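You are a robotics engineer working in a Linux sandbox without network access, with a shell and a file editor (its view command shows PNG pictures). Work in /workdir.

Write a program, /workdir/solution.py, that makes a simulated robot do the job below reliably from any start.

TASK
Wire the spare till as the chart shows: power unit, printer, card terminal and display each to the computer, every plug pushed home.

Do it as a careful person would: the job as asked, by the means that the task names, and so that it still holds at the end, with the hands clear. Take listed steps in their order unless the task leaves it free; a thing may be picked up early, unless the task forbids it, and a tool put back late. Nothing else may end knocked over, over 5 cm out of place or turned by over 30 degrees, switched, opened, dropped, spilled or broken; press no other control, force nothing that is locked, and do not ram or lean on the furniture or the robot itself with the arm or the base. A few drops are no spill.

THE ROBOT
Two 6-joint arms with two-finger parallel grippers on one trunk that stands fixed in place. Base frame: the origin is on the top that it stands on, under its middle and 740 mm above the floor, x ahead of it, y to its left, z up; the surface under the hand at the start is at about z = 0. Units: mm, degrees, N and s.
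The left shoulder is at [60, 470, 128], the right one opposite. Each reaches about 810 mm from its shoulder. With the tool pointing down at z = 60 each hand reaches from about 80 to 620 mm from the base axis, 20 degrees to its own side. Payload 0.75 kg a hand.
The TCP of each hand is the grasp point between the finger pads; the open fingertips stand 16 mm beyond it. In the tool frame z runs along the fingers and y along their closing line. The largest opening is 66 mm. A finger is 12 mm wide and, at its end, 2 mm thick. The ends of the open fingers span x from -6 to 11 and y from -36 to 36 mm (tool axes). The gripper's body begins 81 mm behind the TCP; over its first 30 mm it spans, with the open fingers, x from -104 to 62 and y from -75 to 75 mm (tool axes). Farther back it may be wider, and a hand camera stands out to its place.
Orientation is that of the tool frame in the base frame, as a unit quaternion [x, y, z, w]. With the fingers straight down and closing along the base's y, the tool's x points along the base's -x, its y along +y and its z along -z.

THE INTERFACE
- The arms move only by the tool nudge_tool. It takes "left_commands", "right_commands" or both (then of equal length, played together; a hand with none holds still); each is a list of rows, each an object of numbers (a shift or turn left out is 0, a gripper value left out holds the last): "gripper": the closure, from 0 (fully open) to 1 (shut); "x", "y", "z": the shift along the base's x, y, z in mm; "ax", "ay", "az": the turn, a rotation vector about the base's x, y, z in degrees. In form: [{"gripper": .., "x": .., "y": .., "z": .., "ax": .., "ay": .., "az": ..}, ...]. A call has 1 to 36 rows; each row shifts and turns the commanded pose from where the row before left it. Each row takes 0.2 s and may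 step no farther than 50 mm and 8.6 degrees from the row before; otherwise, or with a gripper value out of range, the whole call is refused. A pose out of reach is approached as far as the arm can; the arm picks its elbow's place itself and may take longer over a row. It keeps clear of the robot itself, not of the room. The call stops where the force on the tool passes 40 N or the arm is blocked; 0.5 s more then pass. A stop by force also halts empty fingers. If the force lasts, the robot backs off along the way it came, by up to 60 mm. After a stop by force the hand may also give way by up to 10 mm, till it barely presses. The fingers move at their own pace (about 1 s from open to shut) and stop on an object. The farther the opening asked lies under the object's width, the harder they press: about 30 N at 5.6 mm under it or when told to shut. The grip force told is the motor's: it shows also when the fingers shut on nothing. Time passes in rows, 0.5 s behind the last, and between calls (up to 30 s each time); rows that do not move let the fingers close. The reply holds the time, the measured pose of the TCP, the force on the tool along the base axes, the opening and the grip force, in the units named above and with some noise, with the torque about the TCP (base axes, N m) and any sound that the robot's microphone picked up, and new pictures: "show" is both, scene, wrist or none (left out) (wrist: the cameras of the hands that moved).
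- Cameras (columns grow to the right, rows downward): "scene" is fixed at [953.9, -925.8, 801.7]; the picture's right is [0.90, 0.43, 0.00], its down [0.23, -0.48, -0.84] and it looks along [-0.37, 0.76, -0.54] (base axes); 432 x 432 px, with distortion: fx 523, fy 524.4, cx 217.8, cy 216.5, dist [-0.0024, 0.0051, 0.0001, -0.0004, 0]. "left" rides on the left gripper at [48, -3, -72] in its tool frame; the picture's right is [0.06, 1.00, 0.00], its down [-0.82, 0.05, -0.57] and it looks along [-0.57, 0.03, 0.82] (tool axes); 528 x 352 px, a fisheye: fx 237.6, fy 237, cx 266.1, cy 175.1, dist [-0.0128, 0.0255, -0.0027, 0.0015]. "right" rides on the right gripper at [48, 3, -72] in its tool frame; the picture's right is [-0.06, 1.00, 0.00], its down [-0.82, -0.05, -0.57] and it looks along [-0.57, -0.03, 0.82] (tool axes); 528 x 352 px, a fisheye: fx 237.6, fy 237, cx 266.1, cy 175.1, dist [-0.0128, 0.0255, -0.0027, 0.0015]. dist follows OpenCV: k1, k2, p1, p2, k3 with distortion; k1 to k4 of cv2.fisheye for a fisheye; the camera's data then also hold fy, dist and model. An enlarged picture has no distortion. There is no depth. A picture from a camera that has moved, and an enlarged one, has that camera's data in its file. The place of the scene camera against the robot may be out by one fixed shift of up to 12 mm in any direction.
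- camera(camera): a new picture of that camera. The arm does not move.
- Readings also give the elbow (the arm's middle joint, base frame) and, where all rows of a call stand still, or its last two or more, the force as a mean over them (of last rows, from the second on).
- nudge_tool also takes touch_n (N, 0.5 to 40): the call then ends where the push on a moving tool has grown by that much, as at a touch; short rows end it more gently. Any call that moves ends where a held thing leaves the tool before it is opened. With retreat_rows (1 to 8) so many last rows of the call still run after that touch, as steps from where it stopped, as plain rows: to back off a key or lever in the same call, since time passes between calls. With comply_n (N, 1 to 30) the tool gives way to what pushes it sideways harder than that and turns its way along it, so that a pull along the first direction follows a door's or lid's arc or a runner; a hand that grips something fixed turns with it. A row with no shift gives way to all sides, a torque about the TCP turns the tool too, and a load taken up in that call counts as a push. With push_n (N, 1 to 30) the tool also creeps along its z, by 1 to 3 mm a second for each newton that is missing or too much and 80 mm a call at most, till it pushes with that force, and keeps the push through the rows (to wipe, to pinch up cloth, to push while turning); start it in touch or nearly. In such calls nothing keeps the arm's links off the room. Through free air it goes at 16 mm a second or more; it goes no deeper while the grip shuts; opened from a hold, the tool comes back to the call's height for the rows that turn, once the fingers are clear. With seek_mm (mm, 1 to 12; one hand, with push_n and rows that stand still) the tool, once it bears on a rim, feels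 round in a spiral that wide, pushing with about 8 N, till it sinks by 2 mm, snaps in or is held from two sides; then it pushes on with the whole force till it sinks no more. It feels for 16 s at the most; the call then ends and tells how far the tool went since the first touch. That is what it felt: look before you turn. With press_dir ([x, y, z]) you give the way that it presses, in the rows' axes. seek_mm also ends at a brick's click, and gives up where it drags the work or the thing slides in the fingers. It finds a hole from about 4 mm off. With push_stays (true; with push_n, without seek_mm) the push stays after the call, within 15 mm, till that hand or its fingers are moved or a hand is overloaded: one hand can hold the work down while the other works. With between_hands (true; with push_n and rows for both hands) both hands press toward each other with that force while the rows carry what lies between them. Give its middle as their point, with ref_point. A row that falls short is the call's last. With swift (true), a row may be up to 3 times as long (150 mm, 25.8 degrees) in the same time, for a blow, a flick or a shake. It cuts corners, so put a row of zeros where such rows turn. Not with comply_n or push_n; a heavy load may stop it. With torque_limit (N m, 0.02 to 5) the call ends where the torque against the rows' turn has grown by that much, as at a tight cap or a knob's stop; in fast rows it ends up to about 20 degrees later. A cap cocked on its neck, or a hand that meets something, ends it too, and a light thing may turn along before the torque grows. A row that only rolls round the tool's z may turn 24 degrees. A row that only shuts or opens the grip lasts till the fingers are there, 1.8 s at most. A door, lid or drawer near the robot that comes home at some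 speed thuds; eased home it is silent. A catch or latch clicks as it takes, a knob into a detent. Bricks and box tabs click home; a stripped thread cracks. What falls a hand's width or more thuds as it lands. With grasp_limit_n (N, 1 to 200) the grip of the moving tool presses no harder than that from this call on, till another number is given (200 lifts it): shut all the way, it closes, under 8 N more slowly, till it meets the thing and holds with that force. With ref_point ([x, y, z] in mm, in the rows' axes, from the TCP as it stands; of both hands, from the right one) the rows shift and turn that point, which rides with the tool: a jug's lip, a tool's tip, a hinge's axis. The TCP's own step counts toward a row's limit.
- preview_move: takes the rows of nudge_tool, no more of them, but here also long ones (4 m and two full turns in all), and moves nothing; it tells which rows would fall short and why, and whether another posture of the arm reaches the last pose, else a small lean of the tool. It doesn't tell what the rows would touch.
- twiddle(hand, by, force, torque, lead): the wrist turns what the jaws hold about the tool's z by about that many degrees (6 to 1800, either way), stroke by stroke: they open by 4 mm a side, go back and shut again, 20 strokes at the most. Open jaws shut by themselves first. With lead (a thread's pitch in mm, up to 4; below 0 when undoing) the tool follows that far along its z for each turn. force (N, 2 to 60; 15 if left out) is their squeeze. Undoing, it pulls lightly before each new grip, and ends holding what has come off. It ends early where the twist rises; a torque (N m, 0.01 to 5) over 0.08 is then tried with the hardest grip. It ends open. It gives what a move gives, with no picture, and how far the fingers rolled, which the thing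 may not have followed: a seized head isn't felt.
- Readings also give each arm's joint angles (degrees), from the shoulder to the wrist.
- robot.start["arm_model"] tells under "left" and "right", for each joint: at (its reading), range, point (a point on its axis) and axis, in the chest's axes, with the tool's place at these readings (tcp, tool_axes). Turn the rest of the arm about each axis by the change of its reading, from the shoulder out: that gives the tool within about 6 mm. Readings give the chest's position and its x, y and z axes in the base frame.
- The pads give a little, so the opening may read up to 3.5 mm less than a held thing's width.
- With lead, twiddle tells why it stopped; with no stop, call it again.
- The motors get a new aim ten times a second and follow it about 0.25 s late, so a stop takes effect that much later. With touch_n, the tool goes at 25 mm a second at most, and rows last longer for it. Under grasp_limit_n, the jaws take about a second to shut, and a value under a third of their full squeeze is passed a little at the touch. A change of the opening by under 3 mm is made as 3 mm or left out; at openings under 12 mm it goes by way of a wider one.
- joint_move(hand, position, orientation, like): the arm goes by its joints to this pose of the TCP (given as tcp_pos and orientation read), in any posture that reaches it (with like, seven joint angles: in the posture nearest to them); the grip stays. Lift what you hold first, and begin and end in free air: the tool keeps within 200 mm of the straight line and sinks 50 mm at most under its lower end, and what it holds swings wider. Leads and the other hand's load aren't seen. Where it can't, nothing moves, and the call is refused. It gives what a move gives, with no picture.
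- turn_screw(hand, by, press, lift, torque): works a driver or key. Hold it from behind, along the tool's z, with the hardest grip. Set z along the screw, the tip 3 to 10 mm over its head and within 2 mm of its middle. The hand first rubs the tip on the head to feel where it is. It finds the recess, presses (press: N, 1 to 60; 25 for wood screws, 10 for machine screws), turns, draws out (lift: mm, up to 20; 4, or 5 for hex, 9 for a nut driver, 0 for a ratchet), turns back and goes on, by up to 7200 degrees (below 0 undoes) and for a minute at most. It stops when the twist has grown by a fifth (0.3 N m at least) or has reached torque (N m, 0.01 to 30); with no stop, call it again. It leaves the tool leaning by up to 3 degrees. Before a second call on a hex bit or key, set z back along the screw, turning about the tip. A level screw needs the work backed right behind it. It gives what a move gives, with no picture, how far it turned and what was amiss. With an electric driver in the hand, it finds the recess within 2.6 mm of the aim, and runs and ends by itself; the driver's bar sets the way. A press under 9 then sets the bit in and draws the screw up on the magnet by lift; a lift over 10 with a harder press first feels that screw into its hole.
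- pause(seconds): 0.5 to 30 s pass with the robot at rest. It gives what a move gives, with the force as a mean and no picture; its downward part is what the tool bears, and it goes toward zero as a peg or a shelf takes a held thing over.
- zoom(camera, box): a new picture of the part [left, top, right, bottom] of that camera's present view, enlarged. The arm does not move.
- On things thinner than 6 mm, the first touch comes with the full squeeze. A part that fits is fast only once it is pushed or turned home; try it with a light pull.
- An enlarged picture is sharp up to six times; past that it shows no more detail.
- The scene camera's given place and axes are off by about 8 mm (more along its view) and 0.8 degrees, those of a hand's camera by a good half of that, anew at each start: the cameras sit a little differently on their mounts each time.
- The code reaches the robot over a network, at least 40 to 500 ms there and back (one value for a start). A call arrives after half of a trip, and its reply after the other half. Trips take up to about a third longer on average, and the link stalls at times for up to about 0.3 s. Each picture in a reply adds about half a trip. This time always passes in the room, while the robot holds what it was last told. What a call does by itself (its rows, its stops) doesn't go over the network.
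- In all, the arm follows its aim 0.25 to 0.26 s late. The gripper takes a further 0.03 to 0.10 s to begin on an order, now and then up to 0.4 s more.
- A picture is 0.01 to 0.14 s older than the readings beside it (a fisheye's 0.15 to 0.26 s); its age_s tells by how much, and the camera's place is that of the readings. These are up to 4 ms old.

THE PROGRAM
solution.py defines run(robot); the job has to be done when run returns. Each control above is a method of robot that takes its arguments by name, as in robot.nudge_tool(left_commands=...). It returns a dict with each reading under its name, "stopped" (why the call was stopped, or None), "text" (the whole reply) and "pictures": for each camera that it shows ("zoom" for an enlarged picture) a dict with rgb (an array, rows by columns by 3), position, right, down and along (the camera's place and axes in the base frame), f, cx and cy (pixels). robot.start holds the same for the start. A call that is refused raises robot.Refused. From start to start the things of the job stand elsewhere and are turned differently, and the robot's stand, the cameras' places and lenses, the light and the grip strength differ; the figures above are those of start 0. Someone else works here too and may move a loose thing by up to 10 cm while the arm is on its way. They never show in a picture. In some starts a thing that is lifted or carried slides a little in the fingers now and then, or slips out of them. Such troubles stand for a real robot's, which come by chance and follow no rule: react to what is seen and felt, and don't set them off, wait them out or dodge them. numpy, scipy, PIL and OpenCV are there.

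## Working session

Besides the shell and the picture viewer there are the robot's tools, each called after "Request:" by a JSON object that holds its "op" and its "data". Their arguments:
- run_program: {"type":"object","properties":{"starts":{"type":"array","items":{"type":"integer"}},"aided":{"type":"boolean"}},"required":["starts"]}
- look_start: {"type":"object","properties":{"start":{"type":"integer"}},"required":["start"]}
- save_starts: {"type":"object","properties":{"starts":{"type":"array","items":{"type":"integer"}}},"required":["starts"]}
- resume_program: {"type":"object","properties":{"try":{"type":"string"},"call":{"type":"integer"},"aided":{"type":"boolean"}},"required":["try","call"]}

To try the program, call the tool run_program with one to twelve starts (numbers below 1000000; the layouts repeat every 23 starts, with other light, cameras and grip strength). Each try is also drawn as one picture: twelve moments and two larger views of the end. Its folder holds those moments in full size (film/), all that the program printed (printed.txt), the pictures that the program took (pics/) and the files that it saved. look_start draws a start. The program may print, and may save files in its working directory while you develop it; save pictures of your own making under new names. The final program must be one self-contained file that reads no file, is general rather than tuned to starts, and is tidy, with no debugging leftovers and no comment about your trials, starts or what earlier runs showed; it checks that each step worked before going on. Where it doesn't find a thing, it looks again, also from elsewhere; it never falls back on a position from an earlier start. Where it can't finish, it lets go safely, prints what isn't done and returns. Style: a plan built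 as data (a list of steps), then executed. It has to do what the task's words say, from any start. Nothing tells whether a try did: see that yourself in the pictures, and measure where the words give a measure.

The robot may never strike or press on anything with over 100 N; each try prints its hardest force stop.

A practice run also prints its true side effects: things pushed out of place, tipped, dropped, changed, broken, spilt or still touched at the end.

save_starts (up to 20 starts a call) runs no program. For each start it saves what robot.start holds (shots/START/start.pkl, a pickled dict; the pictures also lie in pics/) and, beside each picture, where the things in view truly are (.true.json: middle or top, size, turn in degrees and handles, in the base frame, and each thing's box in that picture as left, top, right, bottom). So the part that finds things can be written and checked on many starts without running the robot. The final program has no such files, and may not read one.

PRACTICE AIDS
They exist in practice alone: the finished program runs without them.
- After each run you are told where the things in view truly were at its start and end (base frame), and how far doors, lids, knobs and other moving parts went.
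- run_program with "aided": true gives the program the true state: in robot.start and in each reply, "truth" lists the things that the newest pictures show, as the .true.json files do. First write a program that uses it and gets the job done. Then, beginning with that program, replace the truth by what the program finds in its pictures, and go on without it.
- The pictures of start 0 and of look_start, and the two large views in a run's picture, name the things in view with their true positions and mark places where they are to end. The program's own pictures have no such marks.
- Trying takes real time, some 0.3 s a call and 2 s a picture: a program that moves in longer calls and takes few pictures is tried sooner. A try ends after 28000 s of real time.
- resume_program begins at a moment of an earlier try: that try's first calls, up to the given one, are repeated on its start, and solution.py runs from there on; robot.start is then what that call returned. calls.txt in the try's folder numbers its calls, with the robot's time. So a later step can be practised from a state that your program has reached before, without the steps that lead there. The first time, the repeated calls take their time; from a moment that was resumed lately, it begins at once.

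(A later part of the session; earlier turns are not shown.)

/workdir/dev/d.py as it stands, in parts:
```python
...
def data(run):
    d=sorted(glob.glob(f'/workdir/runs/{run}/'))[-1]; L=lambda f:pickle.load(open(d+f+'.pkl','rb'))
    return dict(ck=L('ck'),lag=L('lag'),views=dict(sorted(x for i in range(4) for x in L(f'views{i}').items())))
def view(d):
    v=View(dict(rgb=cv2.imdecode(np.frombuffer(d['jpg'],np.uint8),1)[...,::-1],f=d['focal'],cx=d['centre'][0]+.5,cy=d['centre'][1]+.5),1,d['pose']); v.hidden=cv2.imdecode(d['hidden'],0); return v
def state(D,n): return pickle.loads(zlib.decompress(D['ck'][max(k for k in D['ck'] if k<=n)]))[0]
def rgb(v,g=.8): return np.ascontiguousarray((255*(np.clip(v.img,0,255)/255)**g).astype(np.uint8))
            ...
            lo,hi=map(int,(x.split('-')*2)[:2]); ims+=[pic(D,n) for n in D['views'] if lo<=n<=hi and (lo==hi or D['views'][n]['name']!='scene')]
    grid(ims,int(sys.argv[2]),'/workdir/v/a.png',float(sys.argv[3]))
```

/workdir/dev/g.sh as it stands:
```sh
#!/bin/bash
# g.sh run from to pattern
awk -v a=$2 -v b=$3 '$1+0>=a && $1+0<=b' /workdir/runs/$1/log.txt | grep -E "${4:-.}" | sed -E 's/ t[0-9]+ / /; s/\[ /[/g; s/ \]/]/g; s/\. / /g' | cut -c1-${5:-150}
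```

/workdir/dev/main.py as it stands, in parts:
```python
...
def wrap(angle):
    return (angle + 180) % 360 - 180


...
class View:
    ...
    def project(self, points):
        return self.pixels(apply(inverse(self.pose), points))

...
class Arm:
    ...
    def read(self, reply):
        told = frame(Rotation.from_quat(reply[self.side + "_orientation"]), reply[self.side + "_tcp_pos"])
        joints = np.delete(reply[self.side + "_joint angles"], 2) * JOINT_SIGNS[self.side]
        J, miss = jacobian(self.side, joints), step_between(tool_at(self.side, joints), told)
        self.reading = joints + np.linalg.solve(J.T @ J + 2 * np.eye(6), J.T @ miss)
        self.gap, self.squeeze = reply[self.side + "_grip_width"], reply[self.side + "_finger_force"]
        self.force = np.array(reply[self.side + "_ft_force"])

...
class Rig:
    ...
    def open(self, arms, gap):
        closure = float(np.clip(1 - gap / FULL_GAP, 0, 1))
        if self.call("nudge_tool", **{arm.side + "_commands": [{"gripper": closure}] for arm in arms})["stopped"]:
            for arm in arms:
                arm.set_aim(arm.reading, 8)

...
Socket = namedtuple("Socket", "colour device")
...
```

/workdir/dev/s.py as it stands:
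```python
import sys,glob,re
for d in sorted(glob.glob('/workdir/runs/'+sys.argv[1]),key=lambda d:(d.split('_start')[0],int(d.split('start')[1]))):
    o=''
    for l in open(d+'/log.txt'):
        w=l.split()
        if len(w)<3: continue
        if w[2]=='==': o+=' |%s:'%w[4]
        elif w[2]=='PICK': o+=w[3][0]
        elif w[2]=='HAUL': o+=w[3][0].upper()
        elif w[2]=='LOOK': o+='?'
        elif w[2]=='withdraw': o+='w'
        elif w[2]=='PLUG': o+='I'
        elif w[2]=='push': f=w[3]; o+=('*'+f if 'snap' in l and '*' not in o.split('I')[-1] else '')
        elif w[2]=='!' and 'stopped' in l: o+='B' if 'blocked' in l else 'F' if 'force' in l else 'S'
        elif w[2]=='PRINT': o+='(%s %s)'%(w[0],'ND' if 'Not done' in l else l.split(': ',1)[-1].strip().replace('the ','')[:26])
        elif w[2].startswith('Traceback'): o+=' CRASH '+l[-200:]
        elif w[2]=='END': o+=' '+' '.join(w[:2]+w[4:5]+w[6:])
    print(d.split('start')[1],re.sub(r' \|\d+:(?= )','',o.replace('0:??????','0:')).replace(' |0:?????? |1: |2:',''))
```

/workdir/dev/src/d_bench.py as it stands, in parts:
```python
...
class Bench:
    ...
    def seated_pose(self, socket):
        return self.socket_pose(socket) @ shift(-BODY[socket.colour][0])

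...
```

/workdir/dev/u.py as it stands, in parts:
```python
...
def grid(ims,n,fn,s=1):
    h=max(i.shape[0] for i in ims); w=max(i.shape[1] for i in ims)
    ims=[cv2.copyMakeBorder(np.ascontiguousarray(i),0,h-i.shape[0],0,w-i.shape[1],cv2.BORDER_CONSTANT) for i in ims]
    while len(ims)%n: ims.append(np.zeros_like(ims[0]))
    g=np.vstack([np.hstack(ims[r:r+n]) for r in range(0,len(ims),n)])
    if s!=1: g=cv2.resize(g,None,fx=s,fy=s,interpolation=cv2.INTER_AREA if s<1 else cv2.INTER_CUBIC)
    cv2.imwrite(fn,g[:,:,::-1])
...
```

Request:
{"op": "run_program", "data": {"starts": [1004,1008,1009,276,277,278,279,280,281,282,283,284], "aided": true}}

```text
start 1004: the program ran to its end; ended at 1672 s after 1127 calls; force stops 0; side effects: none; picture: runs/067_start1004/film.png
truly, at the start (base frame, mm): red lead middle [488.0, 125.0, 3.0]; red plug middle [523.0, -2.0, 6.0], turned -175.0 degrees; red plug middle [476.0, -6.0, 6.0], turned -175.0 degrees; blue lead middle [617.0, 144.0, 3.0]; blue plug middle [636.0, 13.0, 6.0], turned 178.0 degrees; blue plug middle [588.0, 15.0, 6.0], turned 178.0 degrees; yellow lead middle [455.0, -346.0, 3.0]; yellow plug middle [503.0, -233.0, 6.0], turned -30.0 degrees; yellow plug middle [461.0, -209.0, 6.0], turned -30.0 degrees; green lead middle [553.0, -212.0, 3.0]; green plug middle [519.0, -85.0, 6.0], turned 23.0 degrees; green plug middle [475.0, -104.0, 6.0], turned 23.0 degrees; wiring chart middle [168.0, -184.0, 210.0], turned 89.0 degrees
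truly, at the end (base frame, mm): red lead middle [557.0, -294.0, 17.0]; red plug middle [441.0, -410.0, 36.0], turned 91.0 degrees; red plug middle [440.0, -178.0, 36.0], turned 90.0 degrees; blue lead middle [564.0, -212.0, 16.0]; blue plug middle [441.0, -295.0, 36.0], turned 90.0 degrees; blue plug middle [441.0, -126.0, 36.0], turned 90.0 degrees; yellow lead middle [563.0, 21.0, 17.0]; yellow plug middle [439.0, 80.0, 36.0], turned 90.0 degrees; yellow plug middle [439.0, -74.0, 36.0], turned 91.0 degrees; green lead middle [559.0, 92.0, 17.0]; green plug middle [441.0, 200.0, 36.0], turned 89.0 degrees; green plug middle [441.0, -22.0, 36.0], turned 90.0 degrees

start 1008: the program ran to its end; ended at 1415 s after 992 calls; force stops 0; side effects: none; picture: runs/067_start1008/film.png
truly, at the start (base frame, mm): red lead middle [504.0, 1.0, 3.0]; red plug middle [531.0, -128.0, 6.0], turned -179.0 degrees; red plug middle [483.0, -129.0, 6.0], turned -179.0 degrees; blue lead middle [626.0, -25.0, 3.0]; blue plug middle [644.0, -156.0, 6.0], turned 177.0 degrees; blue plug middle [596.0, -154.0, 6.0], turned 177.0 degrees; yellow lead middle [479.0, -373.0, 3.0]; yellow plug middle [525.0, -250.0, 6.0], turned -15.0 degrees; yellow plug middle [479.0, -238.0, 6.0], turned -15.0 degrees; green lead middle [602.0, -451.0, 3.0]; green plug middle [611.0, -319.0, 6.0], turned 7.0 degrees; green plug middle [563.0, -325.0, 6.0], turned 7.0 degrees; wiring chart middle [191.0, -36.0, 210.0], turned 95.0 degrees
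truly, at the end (base frame, mm): red lead middle [557.0, -343.0, 17.0]; red plug middle [440.0, -460.0, 35.0], turned 90.0 degrees; red plug middle [441.0, -228.0, 35.0], turned 90.0 degrees; blue lead middle [564.0, -262.0, 16.0]; blue plug middle [441.0, -345.0, 36.0], turned 90.0 degrees; blue plug middle [441.0, -176.0, 35.0], turned 90.0 degrees; yellow lead middle [565.0, -42.0, 16.0]; yellow plug middle [439.0, 29.0, 36.0], turned 89.0 degrees; yellow plug middle [439.0, -124.0, 36.0], turned 91.0 degrees; green lead middle [559.0, 39.0, 18.0]; green plug middle [441.0, 150.0, 35.0], turned 89.0 degrees; green plug middle [441.0, -72.0, 36.0], turned 90.0 degrees

start 1009: the program ran to its end; ended at 1438 s after 878 calls; force stops 0; side effects: none; picture: runs/067_start1009/film.png
truly, at the start (base frame, mm): red lead middle [462.0, 139.0, 3.0]; red plug middle [508.0, 20.0, 6.0], turned -162.0 degrees; red plug middle [463.0, 5.0, 6.0], turned -162.0 degrees; blue lead middle [515.0, 24.0, 3.0]; blue plug middle [518.0, -108.0, 6.0], turned 171.0 degrees; blue plug middle [470.0, -100.0, 6.0], turned 171.0 degrees; yellow lead middle [458.0, -353.0, 3.0]; yellow plug middle [507.0, -236.0, 6.0], turned -25.0 degrees; yellow plug middle [463.0, -215.0, 6.0], turned -25.0 degrees; green lead middle [635.0, -311.0, 3.0]; green plug middle [621.0, -180.0, 6.0], turned 16.0 degrees; green plug middle [575.0, -193.0, 6.0], turned 16.0 degrees; wiring chart middle [83.0, -176.0, 210.0], turned 39.0 degrees
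truly, at the end (base frame, mm): red lead middle [556.0, -300.0, 16.0]; red plug middle [441.0, -410.0, 35.0], turned 91.0 degrees; red plug middle [440.0, -178.0, 36.0], turned 90.0 degrees; blue lead middle [564.0, -212.0, 18.0]; blue plug middle [441.0, -295.0, 36.0], turned 90.0 degrees; blue plug middle [441.0, -126.0, 36.0], turned 90.0 degrees; yellow lead middle [564.0, 7.0, 14.0]; yellow plug middle [439.0, 80.0, 36.0], turned 90.0 degrees; yellow plug middle [439.0, -74.0, 36.0], turned 90.0 degrees; green lead middle [559.0, 89.0, 19.0]; green plug middle [441.0, 200.0, 36.0], turned 89.0 degrees; green plug middle [441.0, -22.0, 37.0], turned 90.0 degrees

start 276: the program ran to its end; ended at 1374 s after 952 calls; force stops 0; side effects: none; picture: runs/067_start276/film.png
truly, at the start (base frame, mm): red lead middle [473.0, 280.0, 3.0]; red plug middle [504.0, 152.0, 6.0], turned -177.0 degrees; red plug middle [456.0, 149.0, 6.0], turned -177.0 degrees; blue lead middle [555.0, 243.0, 3.0]; blue plug middle [614.0, 124.0, 6.0], turned -164.0 degrees; blue plug middle [567.0, 111.0, 6.0], turned -164.0 degrees; yellow lead middle [526.0, -241.0, 3.0]; yellow plug middle [531.0, -108.0, 6.0], turned 8.0 degrees; yellow plug middle [484.0, -114.0, 6.0], turned 8.0 degrees; green lead middle [575.0, -120.0, 3.0]; green plug middle [563.0, 11.0, 6.0], turned 13.0 degrees; green plug middle [517.0, 0.0, 6.0], turned 13.0 degrees; wiring chart middle [169.0, -50.0, 210.0], turned 86.0 degrees
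truly, at the end (base frame, mm): red lead middle [558.0, -193.0, 17.0]; red plug middle [442.0, -310.0, 36.0], turned 91.0 degrees; red plug middle [440.0, -78.0, 36.0], turned 90.0 degrees; blue lead middle [565.0, -110.0, 16.0]; blue plug middle [441.0, -195.0, 35.0], turned 90.0 degrees; blue plug middle [441.0, -27.0, 36.0], turned 89.0 degrees; yellow lead middle [565.0, 100.0, 17.0]; yellow plug middle [439.0, 180.0, 36.0], turned 89.0 degrees; yellow plug middle [439.0, 26.0, 36.0], turned 90.0 degrees; green lead middle [559.0, 192.0, 18.0]; green plug middle [441.0, 300.0, 35.0], turned 89.0 degrees; green plug middle [441.0, 78.0, 37.0], turned 91.0 degrees

start 277: the program ran to its end; ended at 1372 s after 939 calls; force stops 0; side effects: none; picture: runs/067_start277/film.png
truly, at the start (base frame, mm): red lead middle [459.0, 217.0, 3.0]; red plug middle [515.0, 109.0, 6.0], turned -147.0 degrees; red plug middle [475.0, 82.0, 6.0], turned -147.0 degrees; blue lead middle [642.0, 111.0, 3.0]; blue plug middle [617.0, -18.0, 6.0], turned 158.0 degrees; blue plug middle [572.0, -1.0, 6.0], turned 158.0 degrees; yellow lead middle [554.0, -330.0, 4.0]; yellow plug middle [526.0, -197.0, 6.0], turned 20.0 degrees; yellow plug middle [483.0, -219.0, 6.0], turned 20.0 degrees; green lead middle [586.0, -346.0, 3.0]; green plug middle [626.0, -220.0, 6.0], turned -7.0 degrees; green plug middle [579.0, -215.0, 6.0], turned -5.0 degrees; wiring chart middle [150.0, 80.0, 210.0], turned 92.0 degrees
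truly, at the end (base frame, mm): red lead middle [555.0, -254.0, 17.0]; red plug middle [440.0, -360.0, 36.0], turned 90.0 degrees; red plug middle [441.0, -128.0, 35.0], turned 90.0 degrees; blue lead middle [564.0, -161.0, 15.0]; blue plug middle [441.0, -245.0, 35.0], turned 91.0 degrees; blue plug middle [441.0, -76.0, 36.0], turned 90.0 degrees; yellow lead middle [565.0, 52.0, 17.0]; yellow plug middle [439.0, 129.0, 36.0], turned 89.0 degrees; yellow plug middle [439.0, -24.0, 36.0], turned 89.0 degrees; green lead middle [559.0, 141.0, 18.0]; green plug middle [441.0, 250.0, 36.0], turned 90.0 degrees; green plug middle [441.0, 28.0, 36.0], turned 91.0 degrees

start 278: the program ran to its end; ended at 1529 s after 903 calls; force stops 0; side effects: none; picture: runs/067_start278/film.png
truly, at the start (base frame, mm): red lead middle [548.0, 146.0, 4.0]; red plug middle [523.0, 16.0, 6.0], turned 158.0 degrees; red plug middle [478.0, 34.0, 6.0], turned 159.0 degrees; blue lead middle [562.0, 226.0, 3.0]; blue plug middle [639.0, 128.0, 6.0], turned -163.0 degrees; blue plug middle [584.0, 84.0, 6.0], turned -160.0 degrees; yellow lead middle [461.0, -224.0, 3.0]; yellow plug middle [515.0, -111.0, 6.0], turned -30.0 degrees; yellow plug middle [474.0, -87.0, 6.0], turned -30.0 degrees; green lead middle [571.0, -316.0, 3.0]; green plug middle [610.0, -189.0, 6.0], turned -6.0 degrees; green plug middle [562.0, -184.0, 6.0], turned -6.0 degrees; wiring chart middle [142.0, -141.0, 210.0], turned 89.0 degrees
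truly, at the end (base frame, mm): red lead middle [557.0, -244.0, 16.0]; red plug middle [440.0, -360.0, 35.0], turned 90.0 degrees; red plug middle [441.0, -128.0, 35.0], turned 90.0 degrees; blue lead middle [564.0, -162.0, 17.0]; blue plug middle [441.0, -245.0, 36.0], turned 90.0 degrees; blue plug middle [441.0, -76.0, 36.0], turned 90.0 degrees; yellow lead middle [564.0, 63.0, 16.0]; yellow plug middle [439.0, 130.0, 35.0], turned 90.0 degrees; yellow plug middle [439.0, -24.0, 36.0], turned 90.0 degrees; green lead middle [559.0, 141.0, 18.0]; green plug middle [441.0, 250.0, 36.0], turned 89.0 degrees; green plug middle [441.0, 29.0, 36.0], turned 91.0 degrees

start 279: the program ran to its end; ended at 1845 s after 1060 calls; force stops 1, the hardest at 40 N; side effects: none; picture: runs/067_start279/film.png
truly, at the start (base frame, mm): red lead middle [459.0, 30.0, 3.0]; red plug middle [511.0, -83.0, 6.0], turned -153.0 degrees; red plug middle [468.0, -105.0, 6.0], turned -153.0 degrees; blue lead middle [600.0, 164.0, 3.0]; blue plug middle [626.0, 34.0, 6.0], turned -179.0 degrees; blue plug middle [578.0, 33.0, 6.0], turned -179.0 degrees; yellow lead middle [475.0, -337.0, 4.0]; yellow plug middle [499.0, -207.0, 6.0], turned -5.0 degrees; yellow plug middle [452.0, -205.0, 6.0], turned 0.0 degrees; green lead middle [545.0, -327.0, 4.0]; green plug middle [619.0, -219.0, 6.0], turned -26.0 degrees; green plug middle [578.0, -198.0, 6.0], turned -19.0 degrees; wiring chart middle [173.0, -184.0, 210.0], turned 77.0 degrees
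truly, at the end (base frame, mm): red lead middle [556.0, -302.0, 19.0]; red plug middle [440.0, -410.0, 36.0], turned 90.0 degrees; red plug middle [441.0, -178.0, 37.0], turned 90.0 degrees; blue lead middle [564.0, -212.0, 16.0]; blue plug middle [441.0, -295.0, 36.0], turned 91.0 degrees; blue plug middle [441.0, -126.0, 35.0], turned 89.0 degrees; yellow lead middle [565.0, 0.0, 15.0]; yellow plug middle [439.0, 80.0, 36.0], turned 90.0 degrees; yellow plug middle [439.0, -74.0, 36.0], turned 91.0 degrees; green lead middle [559.0, 89.0, 19.0]; green plug middle [441.0, 200.0, 36.0], turned 90.0 degrees; green plug middle [442.0, -22.0, 37.0], turned 90.0 degrees

start 280: the program ran to its end; ended at 1560 s after 928 calls; force stops 0; side effects: none; picture: runs/067_start280/film.png
truly, at the start (base frame, mm): red lead middle [465.0, 234.0, 3.0]; red plug middle [519.0, 116.0, 6.0], turned -160.0 degrees; red plug middle [474.0, 100.0, 6.0], turned -160.0 degrees; blue lead middle [564.0, 105.0, 3.0]; blue plug middle [623.0, -11.0, 6.0], turned -159.0 degrees; blue plug middle [578.0, -28.0, 6.0], turned -159.0 degrees; yellow lead middle [470.0, -319.0, 3.0]; yellow plug middle [535.0, -208.0, 6.0], turned -29.0 degrees; yellow plug middle [494.0, -184.0, 6.0], turned -29.0 degrees; green lead middle [616.0, -306.0, 3.0]; green plug middle [636.0, -176.0, 6.0], turned 2.0 degrees; green plug middle [588.0, -177.0, 6.0], turned 2.0 degrees; wiring chart middle [127.0, -69.0, 210.0], turned 92.0 degrees
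truly, at the end (base frame, mm): red lead middle [557.0, -248.0, 16.0]; red plug middle [441.0, -360.0, 35.0], turned 91.0 degrees; red plug middle [440.0, -128.0, 36.0], turned 90.0 degrees; blue lead middle [564.0, -169.0, 12.0]; blue plug middle [441.0, -245.0, 35.0], turned 90.0 degrees; blue plug middle [443.0, -78.0, 33.0], turned 84.0 degrees; yellow lead middle [564.0, 64.0, 16.0]; yellow plug middle [439.0, 130.0, 36.0], turned 90.0 degrees; yellow plug middle [439.0, -24.0, 36.0], turned 90.0 degrees; green lead middle [559.0, 140.0, 18.0]; green plug middle [441.0, 250.0, 36.0], turned 90.0 degrees; green plug middle [441.0, 28.0, 36.0], turned 90.0 degrees

start 281: the program ran to its end; ended at 1552 s after 1021 calls; force stops 4, the hardest at 40 N; side effects: none; picture: runs/067_start281/film.png
truly, at the start (base frame, mm): red lead middle [483.0, 240.0, 3.0]; red plug middle [512.0, 111.0, 6.0], turned -178.0 degrees; red plug middle [464.0, 109.0, 6.0], turned -178.0 degrees; blue lead middle [596.0, 165.0, 3.0]; blue plug middle [619.0, 35.0, 6.0], turned 180.0 degrees; blue plug middle [571.0, 36.0, 6.0], turned 180.0 degrees; yellow lead middle [456.0, -311.0, 3.0]; yellow plug middle [502.0, -194.0, 6.0], turned -25.0 degrees; yellow plug middle [459.0, -174.0, 6.0], turned -25.0 degrees; green lead middle [578.0, -170.0, 3.0]; green plug middle [559.0, -39.0, 6.0], turned 19.0 degrees; green plug middle [514.0, -55.0, 6.0], turned 19.0 degrees; wiring chart middle [176.0, -150.0, 210.0], turned 84.0 degrees
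truly, at the end (base frame, mm): red lead middle [557.0, -245.0, 17.0]; red plug middle [440.0, -360.0, 36.0], turned 90.0 degrees; red plug middle [440.0, -128.0, 36.0], turned 90.0 degrees; blue lead middle [563.0, -161.0, 13.0]; blue plug middle [441.0, -245.0, 36.0], turned 90.0 degrees; blue plug middle [441.0, -76.0, 35.0], turned 90.0 degrees; yellow lead middle [563.0, 69.0, 16.0]; yellow plug middle [439.0, 130.0, 36.0], turned 89.0 degrees; yellow plug middle [439.0, -24.0, 36.0], turned 90.0 degrees; green lead middle [559.0, 138.0, 17.0]; green plug middle [441.0, 250.0, 35.0], turned 90.0 degrees; green plug middle [441.0, 28.0, 36.0], turned 90.0 degrees

start 282: the program ran to its end; ended at 1440 s after 869 calls; force stops 0; side effects: none; picture: runs/067_start282/film.png
truly, at the start (base frame, mm): red lead middle [465.0, 224.0, 3.0]; red plug middle [478.0, 93.0, 6.0], turned 175.0 degrees; red plug middle [430.0, 97.0, 6.0], turned 175.0 degrees; blue lead middle [497.0, 66.0, 3.0]; blue plug middle [452.0, 21.0, 6.0], turned -151.0 degrees; blue plug middle [410.0, -2.0, 6.0], turned -152.0 degrees; yellow lead middle [464.0, -264.0, 3.0]; yellow plug middle [454.0, -131.0, 6.0], turned 15.0 degrees; yellow plug middle [408.0, -142.0, 6.0], turned 14.0 degrees; green lead middle [422.0, -360.0, 4.0]; green plug middle [470.0, -242.0, 6.0], turned -1.0 degrees; green plug middle [402.0, -221.0, 6.0], turned 0.0 degrees; wiring chart middle [140.0, -137.0, 210.0], turned 96.0 degrees
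truly, at the end (base frame, mm): red lead middle [507.0, -244.0, 16.0]; red plug middle [390.0, -360.0, 36.0], turned 90.0 degrees; red plug middle [391.0, -128.0, 35.0], turned 90.0 degrees; blue lead middle [470.0, -224.0, 17.0]; blue plug middle [391.0, -245.0, 36.0], turned 91.0 degrees; blue plug middle [391.0, -76.0, 36.0], turned 90.0 degrees; yellow lead middle [515.0, 51.0, 16.0]; yellow plug middle [389.0, 130.0, 36.0], turned 90.0 degrees; yellow plug middle [389.0, -24.0, 36.0], turned 90.0 degrees; green lead middle [509.0, 139.0, 18.0]; green plug middle [391.0, 250.0, 36.0], turned 90.0 degrees; green plug middle [391.0, 28.0, 36.0], turned 90.0 degrees

start 283: the program ran to its end; ended at 1359 s after 877 calls; force stops 1, the hardest at 40 N; side effects: none; picture: runs/067_start283/film.png
truly, at the start (base frame, mm): red lead middle [518.0, 170.0, 3.0]; red plug middle [517.0, 38.0, 6.0], turned 169.0 degrees; red plug middle [470.0, 47.0, 6.0], turned 169.0 degrees; blue lead middle [641.0, 242.0, 3.0]; blue plug middle [625.0, 111.0, 6.0], turned 163.0 degrees; blue plug middle [579.0, 125.0, 6.0], turned 163.0 degrees; yellow lead middle [488.0, -302.0, 3.0]; yellow plug middle [531.0, -175.0, 6.0], turned -8.0 degrees; yellow plug middle [483.0, -168.0, 6.0], turned -8.0 degrees; green lead middle [572.0, -192.0, 3.0]; green plug middle [620.0, -71.0, 6.0], turned -16.0 degrees; green plug middle [573.0, -58.0, 6.0], turned -16.0 degrees; wiring chart middle [174.0, -137.0, 210.0], turned 97.0 degrees
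truly, at the end (base frame, mm): red lead middle [557.0, -245.0, 16.0]; red plug middle [440.0, -360.0, 35.0], turned 90.0 degrees; red plug middle [440.0, -128.0, 35.0], turned 90.0 degrees; blue lead middle [564.0, -161.0, 16.0]; blue plug middle [441.0, -245.0, 36.0], turned 90.0 degrees; blue plug middle [441.0, -76.0, 36.0], turned 90.0 degrees; yellow lead middle [566.0, 55.0, 16.0]; yellow plug middle [439.0, 129.0, 36.0], turned 88.0 degrees; yellow plug middle [439.0, -24.0, 36.0], turned 90.0 degrees; green lead middle [559.0, 143.0, 18.0]; green plug middle [441.0, 250.0, 35.0], turned 90.0 degrees; green plug middle [441.0, 28.0, 36.0], turned 91.0 degrees

start 284: the program ran to its end; ended at 1380 s after 832 calls; force stops 0; side effects: none; picture: runs/067_start284/film.png
truly, at the start (base frame, mm): red lead middle [572.0, 209.0, 3.0]; red plug middle [518.0, 92.0, 6.0], turned 151.0 degrees; red plug middle [479.0, 113.0, 6.0], turned 144.0 degrees; blue lead middle [639.0, 193.0, 4.0]; blue plug middle [629.0, 61.0, 6.0], turned 167.0 degrees; blue plug middle [582.0, 74.0, 6.0], turned 164.0 degrees; yellow lead middle [553.0, -314.0, 3.0]; yellow plug middle [541.0, -181.0, 6.0], turned 16.0 degrees; yellow plug middle [495.0, -194.0, 6.0], turned 16.0 degrees; green lead middle [519.0, -186.0, 4.0]; green plug middle [583.0, -71.0, 6.0], turned -16.0 degrees; green plug middle [537.0, -58.0, 6.0], turned -16.0 degrees; wiring chart middle [135.0, -19.0, 210.0], turned 88.0 degrees
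truly, at the end (base frame, mm): red lead middle [558.0, -244.0, 17.0]; red plug middle [441.0, -360.0, 35.0], turned 91.0 degrees; red plug middle [440.0, -128.0, 35.0], turned 90.0 degrees; blue lead middle [564.0, -160.0, 15.0]; blue plug middle [441.0, -245.0, 36.0], turned 91.0 degrees; blue plug middle [441.0, -76.0, 37.0], turned 89.0 degrees; yellow lead middle [564.0, 59.0, 16.0]; yellow plug middle [439.0, 130.0, 36.0], turned 89.0 degrees; yellow plug middle [439.0, -24.0, 36.0], turned 90.0 degrees; green lead middle [560.0, 137.0, 18.0]; green plug middle [441.0, 250.0, 35.0], turned 89.0 degrees; green plug middle [441.0, 28.0, 36.0], turned 90.0 degrees
```

```bash
cd /workdir/dev; python s.py '067*'
```

```text
276  |4:RL |5:RL |6:LR |7:LR |8:rI*12.00rI*18 |9:R |10:rI*18rIw*16.00 |11:?L |12:lI*12lI*12.00 |13:??L |14:lI*20.00lI*18 952 t1370 1925 170 filled 8
277  |4:RL |5:RL |6:LLR |7:rI*12.00rI*18 |8:L(423 cord is not where it was s)LR |9:rI*16.00rI*16.00 |10:L |11:lI*16.00lrI*22 |12:L |13:lI*16.00lI*18 939 t1369 1894 187 filled 8
278  |4:RL |5:RL |6:LR |7:rI*20.00rI*20.00 |8:??LR |9:rI*20.00rI*18 |10:?L |11:llrI*18lI*16.00 |12:?L |13:lI*12.00lI*22 903 t1523 1946 179 filled 8
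279  |4:RL |5:RL |6:LR |7:rI*16.00rI*12.00 |8:LR |9:rI*12.00rI*12.00 |10:?L |11:lI*18rrrI*18 |12:?L |13:lrIwFwlI*12.00rI*18 1060 t1835 2280 185 filled 8
280  |4:RL |5:RL |6:LR |7:rI*22rI*20.00 |8:LR |9:rI*20.00rI*20.00 |10:?L |11:lrrI*18lI*16.00 |12:?L |13:llI*16.00lI*18 928 t1553 2046 187 filled 8
281  |4:RL |5:RL |6:LR |7:rIFFFwrI*12.00rI*18 |8:LR |9:rI*16.00rI*16.00 |10:?L |11:lI*8.00lrIFw*20.00 |12:?L |13:llI*18lI*16.00 1021 t1547 2056 180 filled 8
282  |4:RL |5:RL |6:LR |7:rI*16.00rI*16.00 |8:LR |9:rI*12.00rI*16.00 |10:L |11:rrI*18lI*16.00 |12:L |13:lI*16.00lI*18 869 t1432 1919 194 filled 8
283  |4:RL |5:RL |6:LR |7:rI*12.00rI*18 |8:LR |9:rI*20.00rI*16.00 |10:L |11:lI*20.00lrIFw*20.00 |12:L |13:lI*20.00lI*18 877 t1355 1905 175 filled 8
284  |4:RL |5:RL |6:LR |7:rI*18rI*16.00 |8:LR |9:rI*20.00rI*12.00 |10:??L |11:lI*16.00lrI*18 |12:?L |13:lI*20.00lI*18 832 t1374 1848 168 filled 8
1004  |4:RL |5:RL |6:LR |7:rI*16.00rI*12.00 |8:LR |9:rI*12.00rI*22.50 |10:?L |11:lrI*22lllll(775 a plug does not come to li)???l???l???lI*18 |12:?L |13:llI*16.00rI*18 1127 t1670 2211 211 filled 8
1008  |4:RL |5:RL |6:LR |7:rI*16.00rI*12.00 |8:LR |9:rI*16.00rI*12.00 |10:LR |11:rI*20.00lllI*18 |12:L |13:llI*16.00rI*18 992 t1413 1966 198 filled 8
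1009  |4:RL |5:RL |6:LR |7:rI*20.00rI*16.00 |8:LR |9:rI*16.00rI*12.00 |10:??L |11:lrI*18llI*22 |12:?L |13:llI*12.00rI*18 878 t1432 1857 181 filled 8
```

```bash
cd /workdir/dev; ./g.sh 067_start280 0 2000 'STEP|HAUL|PRINT|END|!|PICK|PUT|PLUG|Error' 150 | tail -62; cat pp.py tops.py
```

```text
0 == STEP 0 find the computer
51 == STEP 1 stand the chart clear of the arms
76 == STEP 2 find the other devices
76 == STEP 3 see how the leads lie
84 == STEP 4 clear the green lead away
92 HAUL right green 1.89 0.14 [622.1 -402.4] [0.1 -90 0.] to [494 -211 270.] False
123 HAUL left green 0.94 0.16 [498.2 20.6] [-6.3 -90 0.] to [510 369 240.] True
143 == STEP 5 clear the yellow lead away
154 HAUL right yellow 2.17 0.27 [446 -410.3] [-1.9 -90 12.] to [494 -211 270.] False
185 HAUL left yellow 1.10 0.17 [496.7 11.9] [1.2 -90 0.] to [420 429 225.] True
206 == STEP 6 lay the blue lead before its sockets
217 HAUL left blue 1.84 0.10 [540 196.1] [-0.9 -90 0.] to [495 209 105.] False
248 HAUL right blue 0.74 0.13 [558.1 -11.2] [6 -90 -12.] to [509 -171 120.] True
266 == STEP 7 connect the printer
277 PICK right blue [523 -162 124.] [-9 0 0 0 0.]
289 PLUG right (blue computer)
308 ! snap
322 PICK right blue [477 -183 190.] [-9 0 -6 0 0.]
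334 PLUG right (blue printer)
357 ! snap
360 == STEP 8 lay the red lead before its sockets
372 HAUL left red 1.91 0.15 [447.1 323.1] [14.2 90 12.] to [495 230 90.] False
404 HAUL right red 0.91 0.22 [493.5 0.2] [3.9 90 0.] to [539 -310 120.] True
435 == STEP 9 connect the power unit
446 PICK right red [525 -326 121.] [-9 0 0 0 0.]
457 PLUG right (red power unit)
478 ! snap
492 PICK right red [563 -294 134.] [-9 0 0 0 0.]
508 PLUG right (red computer)
530 ! snap
533 == STEP 10 lay the yellow lead before its sockets
548 HAUL left yellow 3.04 0.12 [580.8 597.8] [8.2 90 0.] to [510 90 240.] True
567 == STEP 11 connect the card terminal
578 PICK left yellow [547 76 232.] [-2 180 -37 5 -18.]
593 PUT left [493.2 -48.1 22.4 -165.6 36.6 116.5]
610 PICK right yellow [487 -52 150.] [-2 0 0 -5 -18.]
625 PUT right [489.8 -19.8 20.6 -168.5 0.2 -23.4]
643 PICK right yellow [491 -18 155.] [-11 0 8 -10 9.]
654 PLUG right (yellow computer)
676 ! snap
690 PICK left yellow [500 93 141.] [-10 0 2 0 9.]
704 PLUG left (yellow card terminal)
727 ! snap
730 == STEP 12 lay the green lead before its sockets
745 HAUL left green 0.78 0.10 [619.4 569.8] [4.2 90 0.] to [510 210 225.] True
763 == STEP 13 connect the display
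774 PICK left green [591 156 245.] [-2 180 25 5 9.]
785 PUT left [512.7 182.5 17.4 -179.3 -23.7 -121.]
802 PICK left green [492 225 233.] [-9 0 0 0 0.]
814 PLUG left (green display)
837 ! snap
851 PICK left green [508 173 210.] [-11 0 8 0 0.]
863 PLUG left (green computer)
883 ! snap
886 == STEP 14 inspect the plugs
897 == STEP 15 finish connecting the power unit
897 == STEP 16 finish connecting the printer
897 == STEP 17 finish connecting the card terminal
897 == STEP 18 finish connecting the display
897 == STEP 19 put the chart back
920 == STEP 20 clear the hands
928 END real 2046 cpu 187 filled 8
from d import *
ims=[]
for a in sys.argv[3:]:
    run,ns=a.split(':'); D=data(run.replace('_','_start'))
    for x in ns.split(','):
        lo,hi=map(int,(x.split('-')*2)[:2]); N=[n for n in D['views'] if D['views'][n]['name']!='scene']
        ims+=[pic(D,n) for n in ([max(n for n in N if n<=lo)] if lo==hi else [n for n in N if lo<=n<=hi])]
grid(ims,int(sys.argv[1]),'../v/a.png',float(sys.argv[2]))
from d import *
ims=[]
for a in sys.argv[3:]:
    run,ns=a.split(':'); D=data(run.replace('_','_start')); row=state(D,1e9).bench.row; N=[n for n,d in D['views'].items() if d['name']=='scene' and cv2.imdecode(d['hidden'],0).mean()<.8]
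    for x in ns.split(','):
        lo,hi=map(int,(x.split('-')*2)[:2])
        for n in ([min(N,key=lambda n:abs(n-lo))] if lo==hi else [n for n in N if lo<=n<=hi]):
            im=top(view(D['views'][n]),row); cv2.putText(im,run.split('_')[1]+':'+str(n),(5,230),0,1,(255,0,255),2); ims.append(im)
grid(ims,int(sys.argv[1]),'../v/a.png',float(sys.argv[2]))
```

```bash
cd /workdir/dev; cat > t4.py <<'E'
from d import *
D=data(sys.argv[1]); b=state(D,1e9).bench; s=Socket(sys.argv[2],sys.argv[3]); ims=[]
for n,d in D['views'].items():
    if d['name']!='scene' or n<int(sys.argv[4]): continue
    v=view(d); u,w=v.project(b.seated_pose(s)[:3,3]).astype(int); im=rgb(v)[max(w-90,0):w+130,max(u-110,0):u+170]
    if im.max()==0: continue
    im=cv2.resize(im,(420,330)); cv2.putText(im,str(n),(5,30),0,1,(255,0,255),2); ims.append(im)
grid(ims,4,'/workdir/v/a.png',.9)
E
python t4.py 067_start280 blue computer 300
```

```text
(no output)
```

View /workdir/v/a.png

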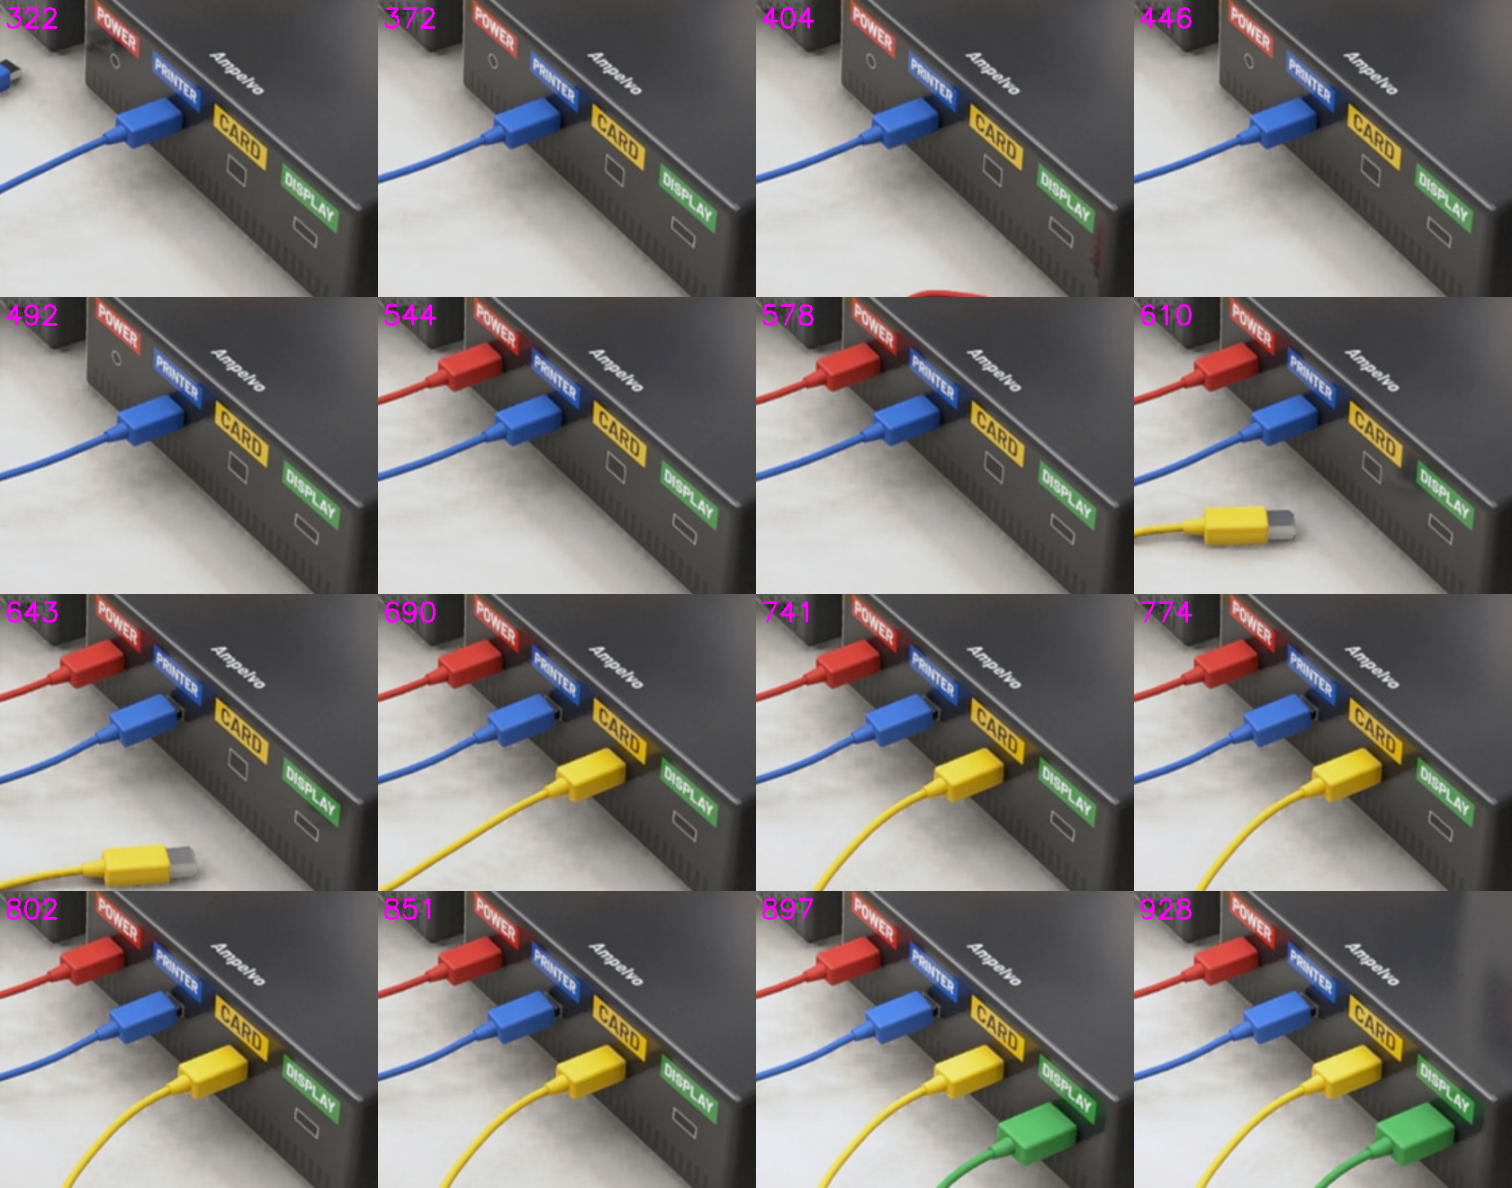

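```bash
cd /workdir/dev; ./g.sh 067_start1004 540 930 'STEP|HAUL|PRINT|END|!|PICK|PUT|PLUG|Error|hold' 170 | awk '!/hold/ || prev~/PICK/ {print} {prev=$0}' | cut -c1-150; python tops.py 2 1.0 067_1004:620-860
```

```text
552 == STEP 11 connect the card terminal
563 PICK left yellow [553 56 196.] [-2 180 -37 0 0.]
578 hold [-2.6 0.1 1.5 37.5 0.3 -0.1] gap 14.90 ([496 114 6 -155 90.] [549 58 31 -164 91.])
578 PUT left [488.4 -82 22.5 -164.8 36.6 129.]
595 PICK right yellow [481 -85 152.] [-11 0 4 0 0.]
606 hold [-9.4 0.1 0.5 2.9 0.2 0.1] gap 14.90 ([498 108 6 120 90.] [478 -84 40 151 91.])
606 PLUG right (yellow computer)
625 ! snap
639 PICK left yellow [498 106 123.] [-2 180 0 0 0.]
654 hold [-2.1 0.1 -1.1 0.3 0.4 -0.2] gap 14.90 ([495 109 41 123 91.] [439 -74 35 -180 92.])
654 PUT left [492.6 106.4 18.1 -179.6 0.3 167.8]
671 PICK left yellow [484 109 129.] [-2 180 0 0 0.]
682 hold [-3.1 0.1 -1.3 0.2 0.4 -0.2] gap 14.90 ([479 110 37 129 91.] [439 -74 36 -180 91.])
682 PUT left [493.6 106.2 18.1 -179.6 0.2 167.8]
699 PICK left yellow [486 110 133.] [-2 180 0 0 0.]
713 hold [-1.2 0.1 -1.2 -0.2 0.6 -0.1] gap 14.90 ([482 111 33 133 92.] [439 -74 36 -180 91.])
713 PUT left [491.8 106.7 18.2 -179.4 -0.2 167.9]
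730 PICK left yellow [485 108 134.] [-2 180 0 0 0.]
741 hold [-1.5 0.1 -1.3 0 0.5 -0.3] gap 14.90 ([481 108 40 134 91.] [439 -74 36 -180 91.])
741 PUT left [492 106.7 18.1 -179.5 0 167.8]
758 PICK left yellow [486 109 135.] [-2 180 0 0 0.]
769 hold [-1.5 0.1 -1.2 0 0.2 -0.] gap 14.90 ([482 108 43 135 91.] [439 -74 36 -180 91.])
769 PUT left [491.9 106.7 18 -179.8 0 168.]
775 PRINT Setback in trying to connect the card terminal: a plug does not come to lie so that it can be plugged in
802 PICK left yellow [486 110 139.] [-2 180 0 0 0.]
813 hold [-1.7 0.1 -1.3 -0 0.4 -0.3] gap 14.90 ([484 110 38 138 91.] [439 -74 36 -180 91.])
813 PUT left [492.3 107.8 18.1 -179.6 -0 179.7]
845 PICK left yellow [483 111 138.] [-2 180 0 0 0.]
856 hold [-1.8 0.1 -1.3 0.1 0.8 0.4] gap 14.90 ([477 110 39 136 91.] [439 -74 36 -180 91.])
856 PUT left [492.3 91.9 18.2 -179.2 0.1 -179.6]
888 PICK left yellow [482 92 140.] [-9 0 -4 5 18.]
899 hold [-13.3 -0 -0.8 -4 0.9 -0.9] gap 14.90 ([478 98 49 157 91.] [439 -74 36 -180 91.])
899 PLUG left (yellow card terminal)
917 ! snap
920 == STEP 12 lay the green lead before its sockets
```

View /workdir/v/a.png

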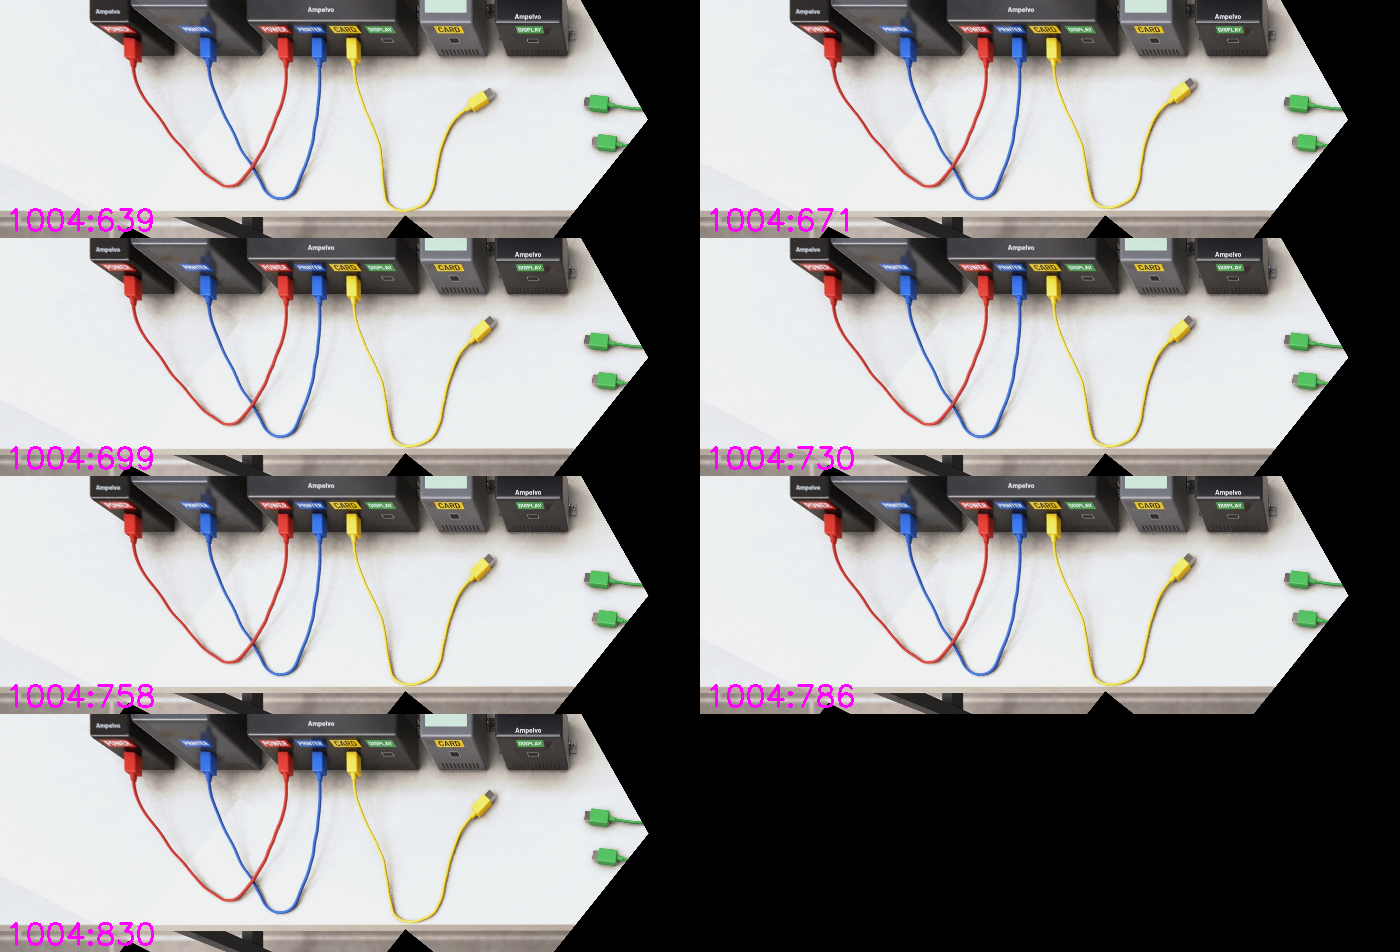

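```bash
cd /workdir/dev; cat > t5.py <<'E'
import re,glob,numpy as np
from main import wrap
num=lambda s:np.array([float(x) for x in re.findall(r'-?\d+\.?\d*',s)])
R=[]
for f in sorted(glob.glob('/workdir/runs/0[456]*/log.txt')):
    L=open(f).read().split('\n'); seated={}
    for i,l in enumerate(L):
        if ' PICK ' in l: pk=l.split(' PICK ')[1]
        if ' PUT ' in l:
            col=pk.split()[1]; g=num(pk); t=num(l.split(' PUT ')[1])
            from scipy.spatial.transform import Rotation as Ro
            y=Ro.from_euler('xyz',t[3:],degrees=True).as_matrix()[:,1]; yaw=np.degrees(np.arctan2(y[1],y[0]))-90-g[4]
            nxt=[m for m in L[i:i+40] if 'survey '+col in m]
            h=[m for m in L[:i] if ' hold ' in m][-1]; tr=num(h.split('gap')[1])[1:].reshape(-1,5)
            if not nxt or len(tr)<2: continue
            P=num(nxt[0].split(col)[1].split(') (')[0]).reshape(-1,3)
            if not len(P): continue
            p=P[np.hypot(*(P[:,:2]-t[:2]).T).argmin()]
            if np.hypot(*(p[:2]-t[:2]))>45: continue
            m=tr[np.hypot(*(tr[:,:2]-g[:2]).T).argmax()]; st=m[2]>25
            ch=p[:2]-m[:2]; side=-1 if ch[1]>0 else 1
            nat=np.degrees(np.arctan2(ch[1],ch[0]))+side*(1.35*np.degrees(np.arcsin(np.clip((np.hypot(*ch)-50)/400,0,1)))-90)
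            R.append((int(st),side,round(np.hypot(*ch)),round(wrap(yaw-nat)),round(wrap(p[2]-nat)),col[0],f.split('/')[3][:3]+'_'+f.split('/')[3][9:],int(p[1])))
for st in (0,1):
  for side in (1,-1):
    print('seated',st,'side',side); print(' '.join(f'{r[3]}>{r[4]}{r[5]}({r[2]})' for r in sorted((r for r in R if r[:2]==(st,side)),key=lambda r:r[3])))
E
python t5.py
```

```text
seated 0 side 1
-138>-77r(268) -111>-112b(83) -91>-54y(154) -90>-48y(158) -89>-29y(182) -86>-39y(158) -86>-53y(200) -81>-51y(156) -80>-41y(148) -78>-52y(178) -78>-47y(174) -76>-45y(172) -71>-49y(101) -48>-31g(157) -43>-27g(198) -41>-16g(233) -40>-39y(175) -39>-17g(223) -39>-22g(230) -38>-12g(222) -36>-16g(218) -36>-37y(114) -35>-22g(213) -30>-21g(221) -29>-22g(194) -24>-17y(163) -24>-17y(173) -22>-17y(160) -21>-28g(42) -16>-10g(46) -12>-13y(132) -11>-13g(198) -1>2g(73) 13>26r(126) 38>28g(75) 43>37g(52) 44>35g(56) 51>28g(63) 58>41g(58) 61>49g(37) 84>60y(106) 85>36y(157) 95>96g(55) 100>34y(140) 140>134g(21)
seated 0 side -1
-180>-151r(202) -150>-159y(89) -132>-116r(237) -124>-143y(87) 20>4b(171) 20>5b(167) 25>6b(175) 27>12b(191) 28>20y(60) 28>11b(192) 28>12b(191) 29>7y(181) 69>48y(123) 73>28y(129) 91>26y(150)
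seated 1 side 1
-124>-30y(177) -115>-38y(188) -114>-13y(187) -114>-38y(185) -113>-25y(185) -113>-25y(184) -113>-37y(186) -112>-36y(186) -112>-33y(182) -111>-21y(180) -111>-17y(182) -111>-32y(178) -110>-29y(175) -110>-27y(177) -108>-13y(155) -105>-30y(187) -100>-37g(174) -99>-21y(163) -97>-26y(161) -97>-26y(163) -77>-20y(187) -65>-18y(170) -63>-18g(245) -62>-18y(169) -55>-37y(185) -52>-12g(248) -51>-11g(245) -47>-12g(232) -43>-17y(177) -43>-9y(183) -43>-29y(184) -42>-5y(192) -42>-7y(188) -42>-12y(189) -42>-10y(187) -41>-12y(174) -41>-19y(192) -40>-16y(172) -40>-7y(178) -39>-15y(182) -31>-16y(173) -29>-6y(181) -28>-28y(184) -26>-15g(242) -24>-20y(191) -24>-15g(240) -24>-13y(191) -22>-1y(189) 5>1y(175) 14>5y(191) 61>0y(169) 62>16y(163) 65>6y(164)
seated 1 side -1
23>15b(64) 24>9y(207) 24>9y(207) 29>-10y(188) 29>-5y(188) 30>-5y(190) 30>-3y(189) 30>0y(189) 32>8y(228) 33>3y(230) 39>-3y(171) 41>-2y(190) 78>77g(157) 78>76g(155) 96>66y(79) 105>23y(174) 108>26y(167) 110>30y(181) 112>32y(188)
```

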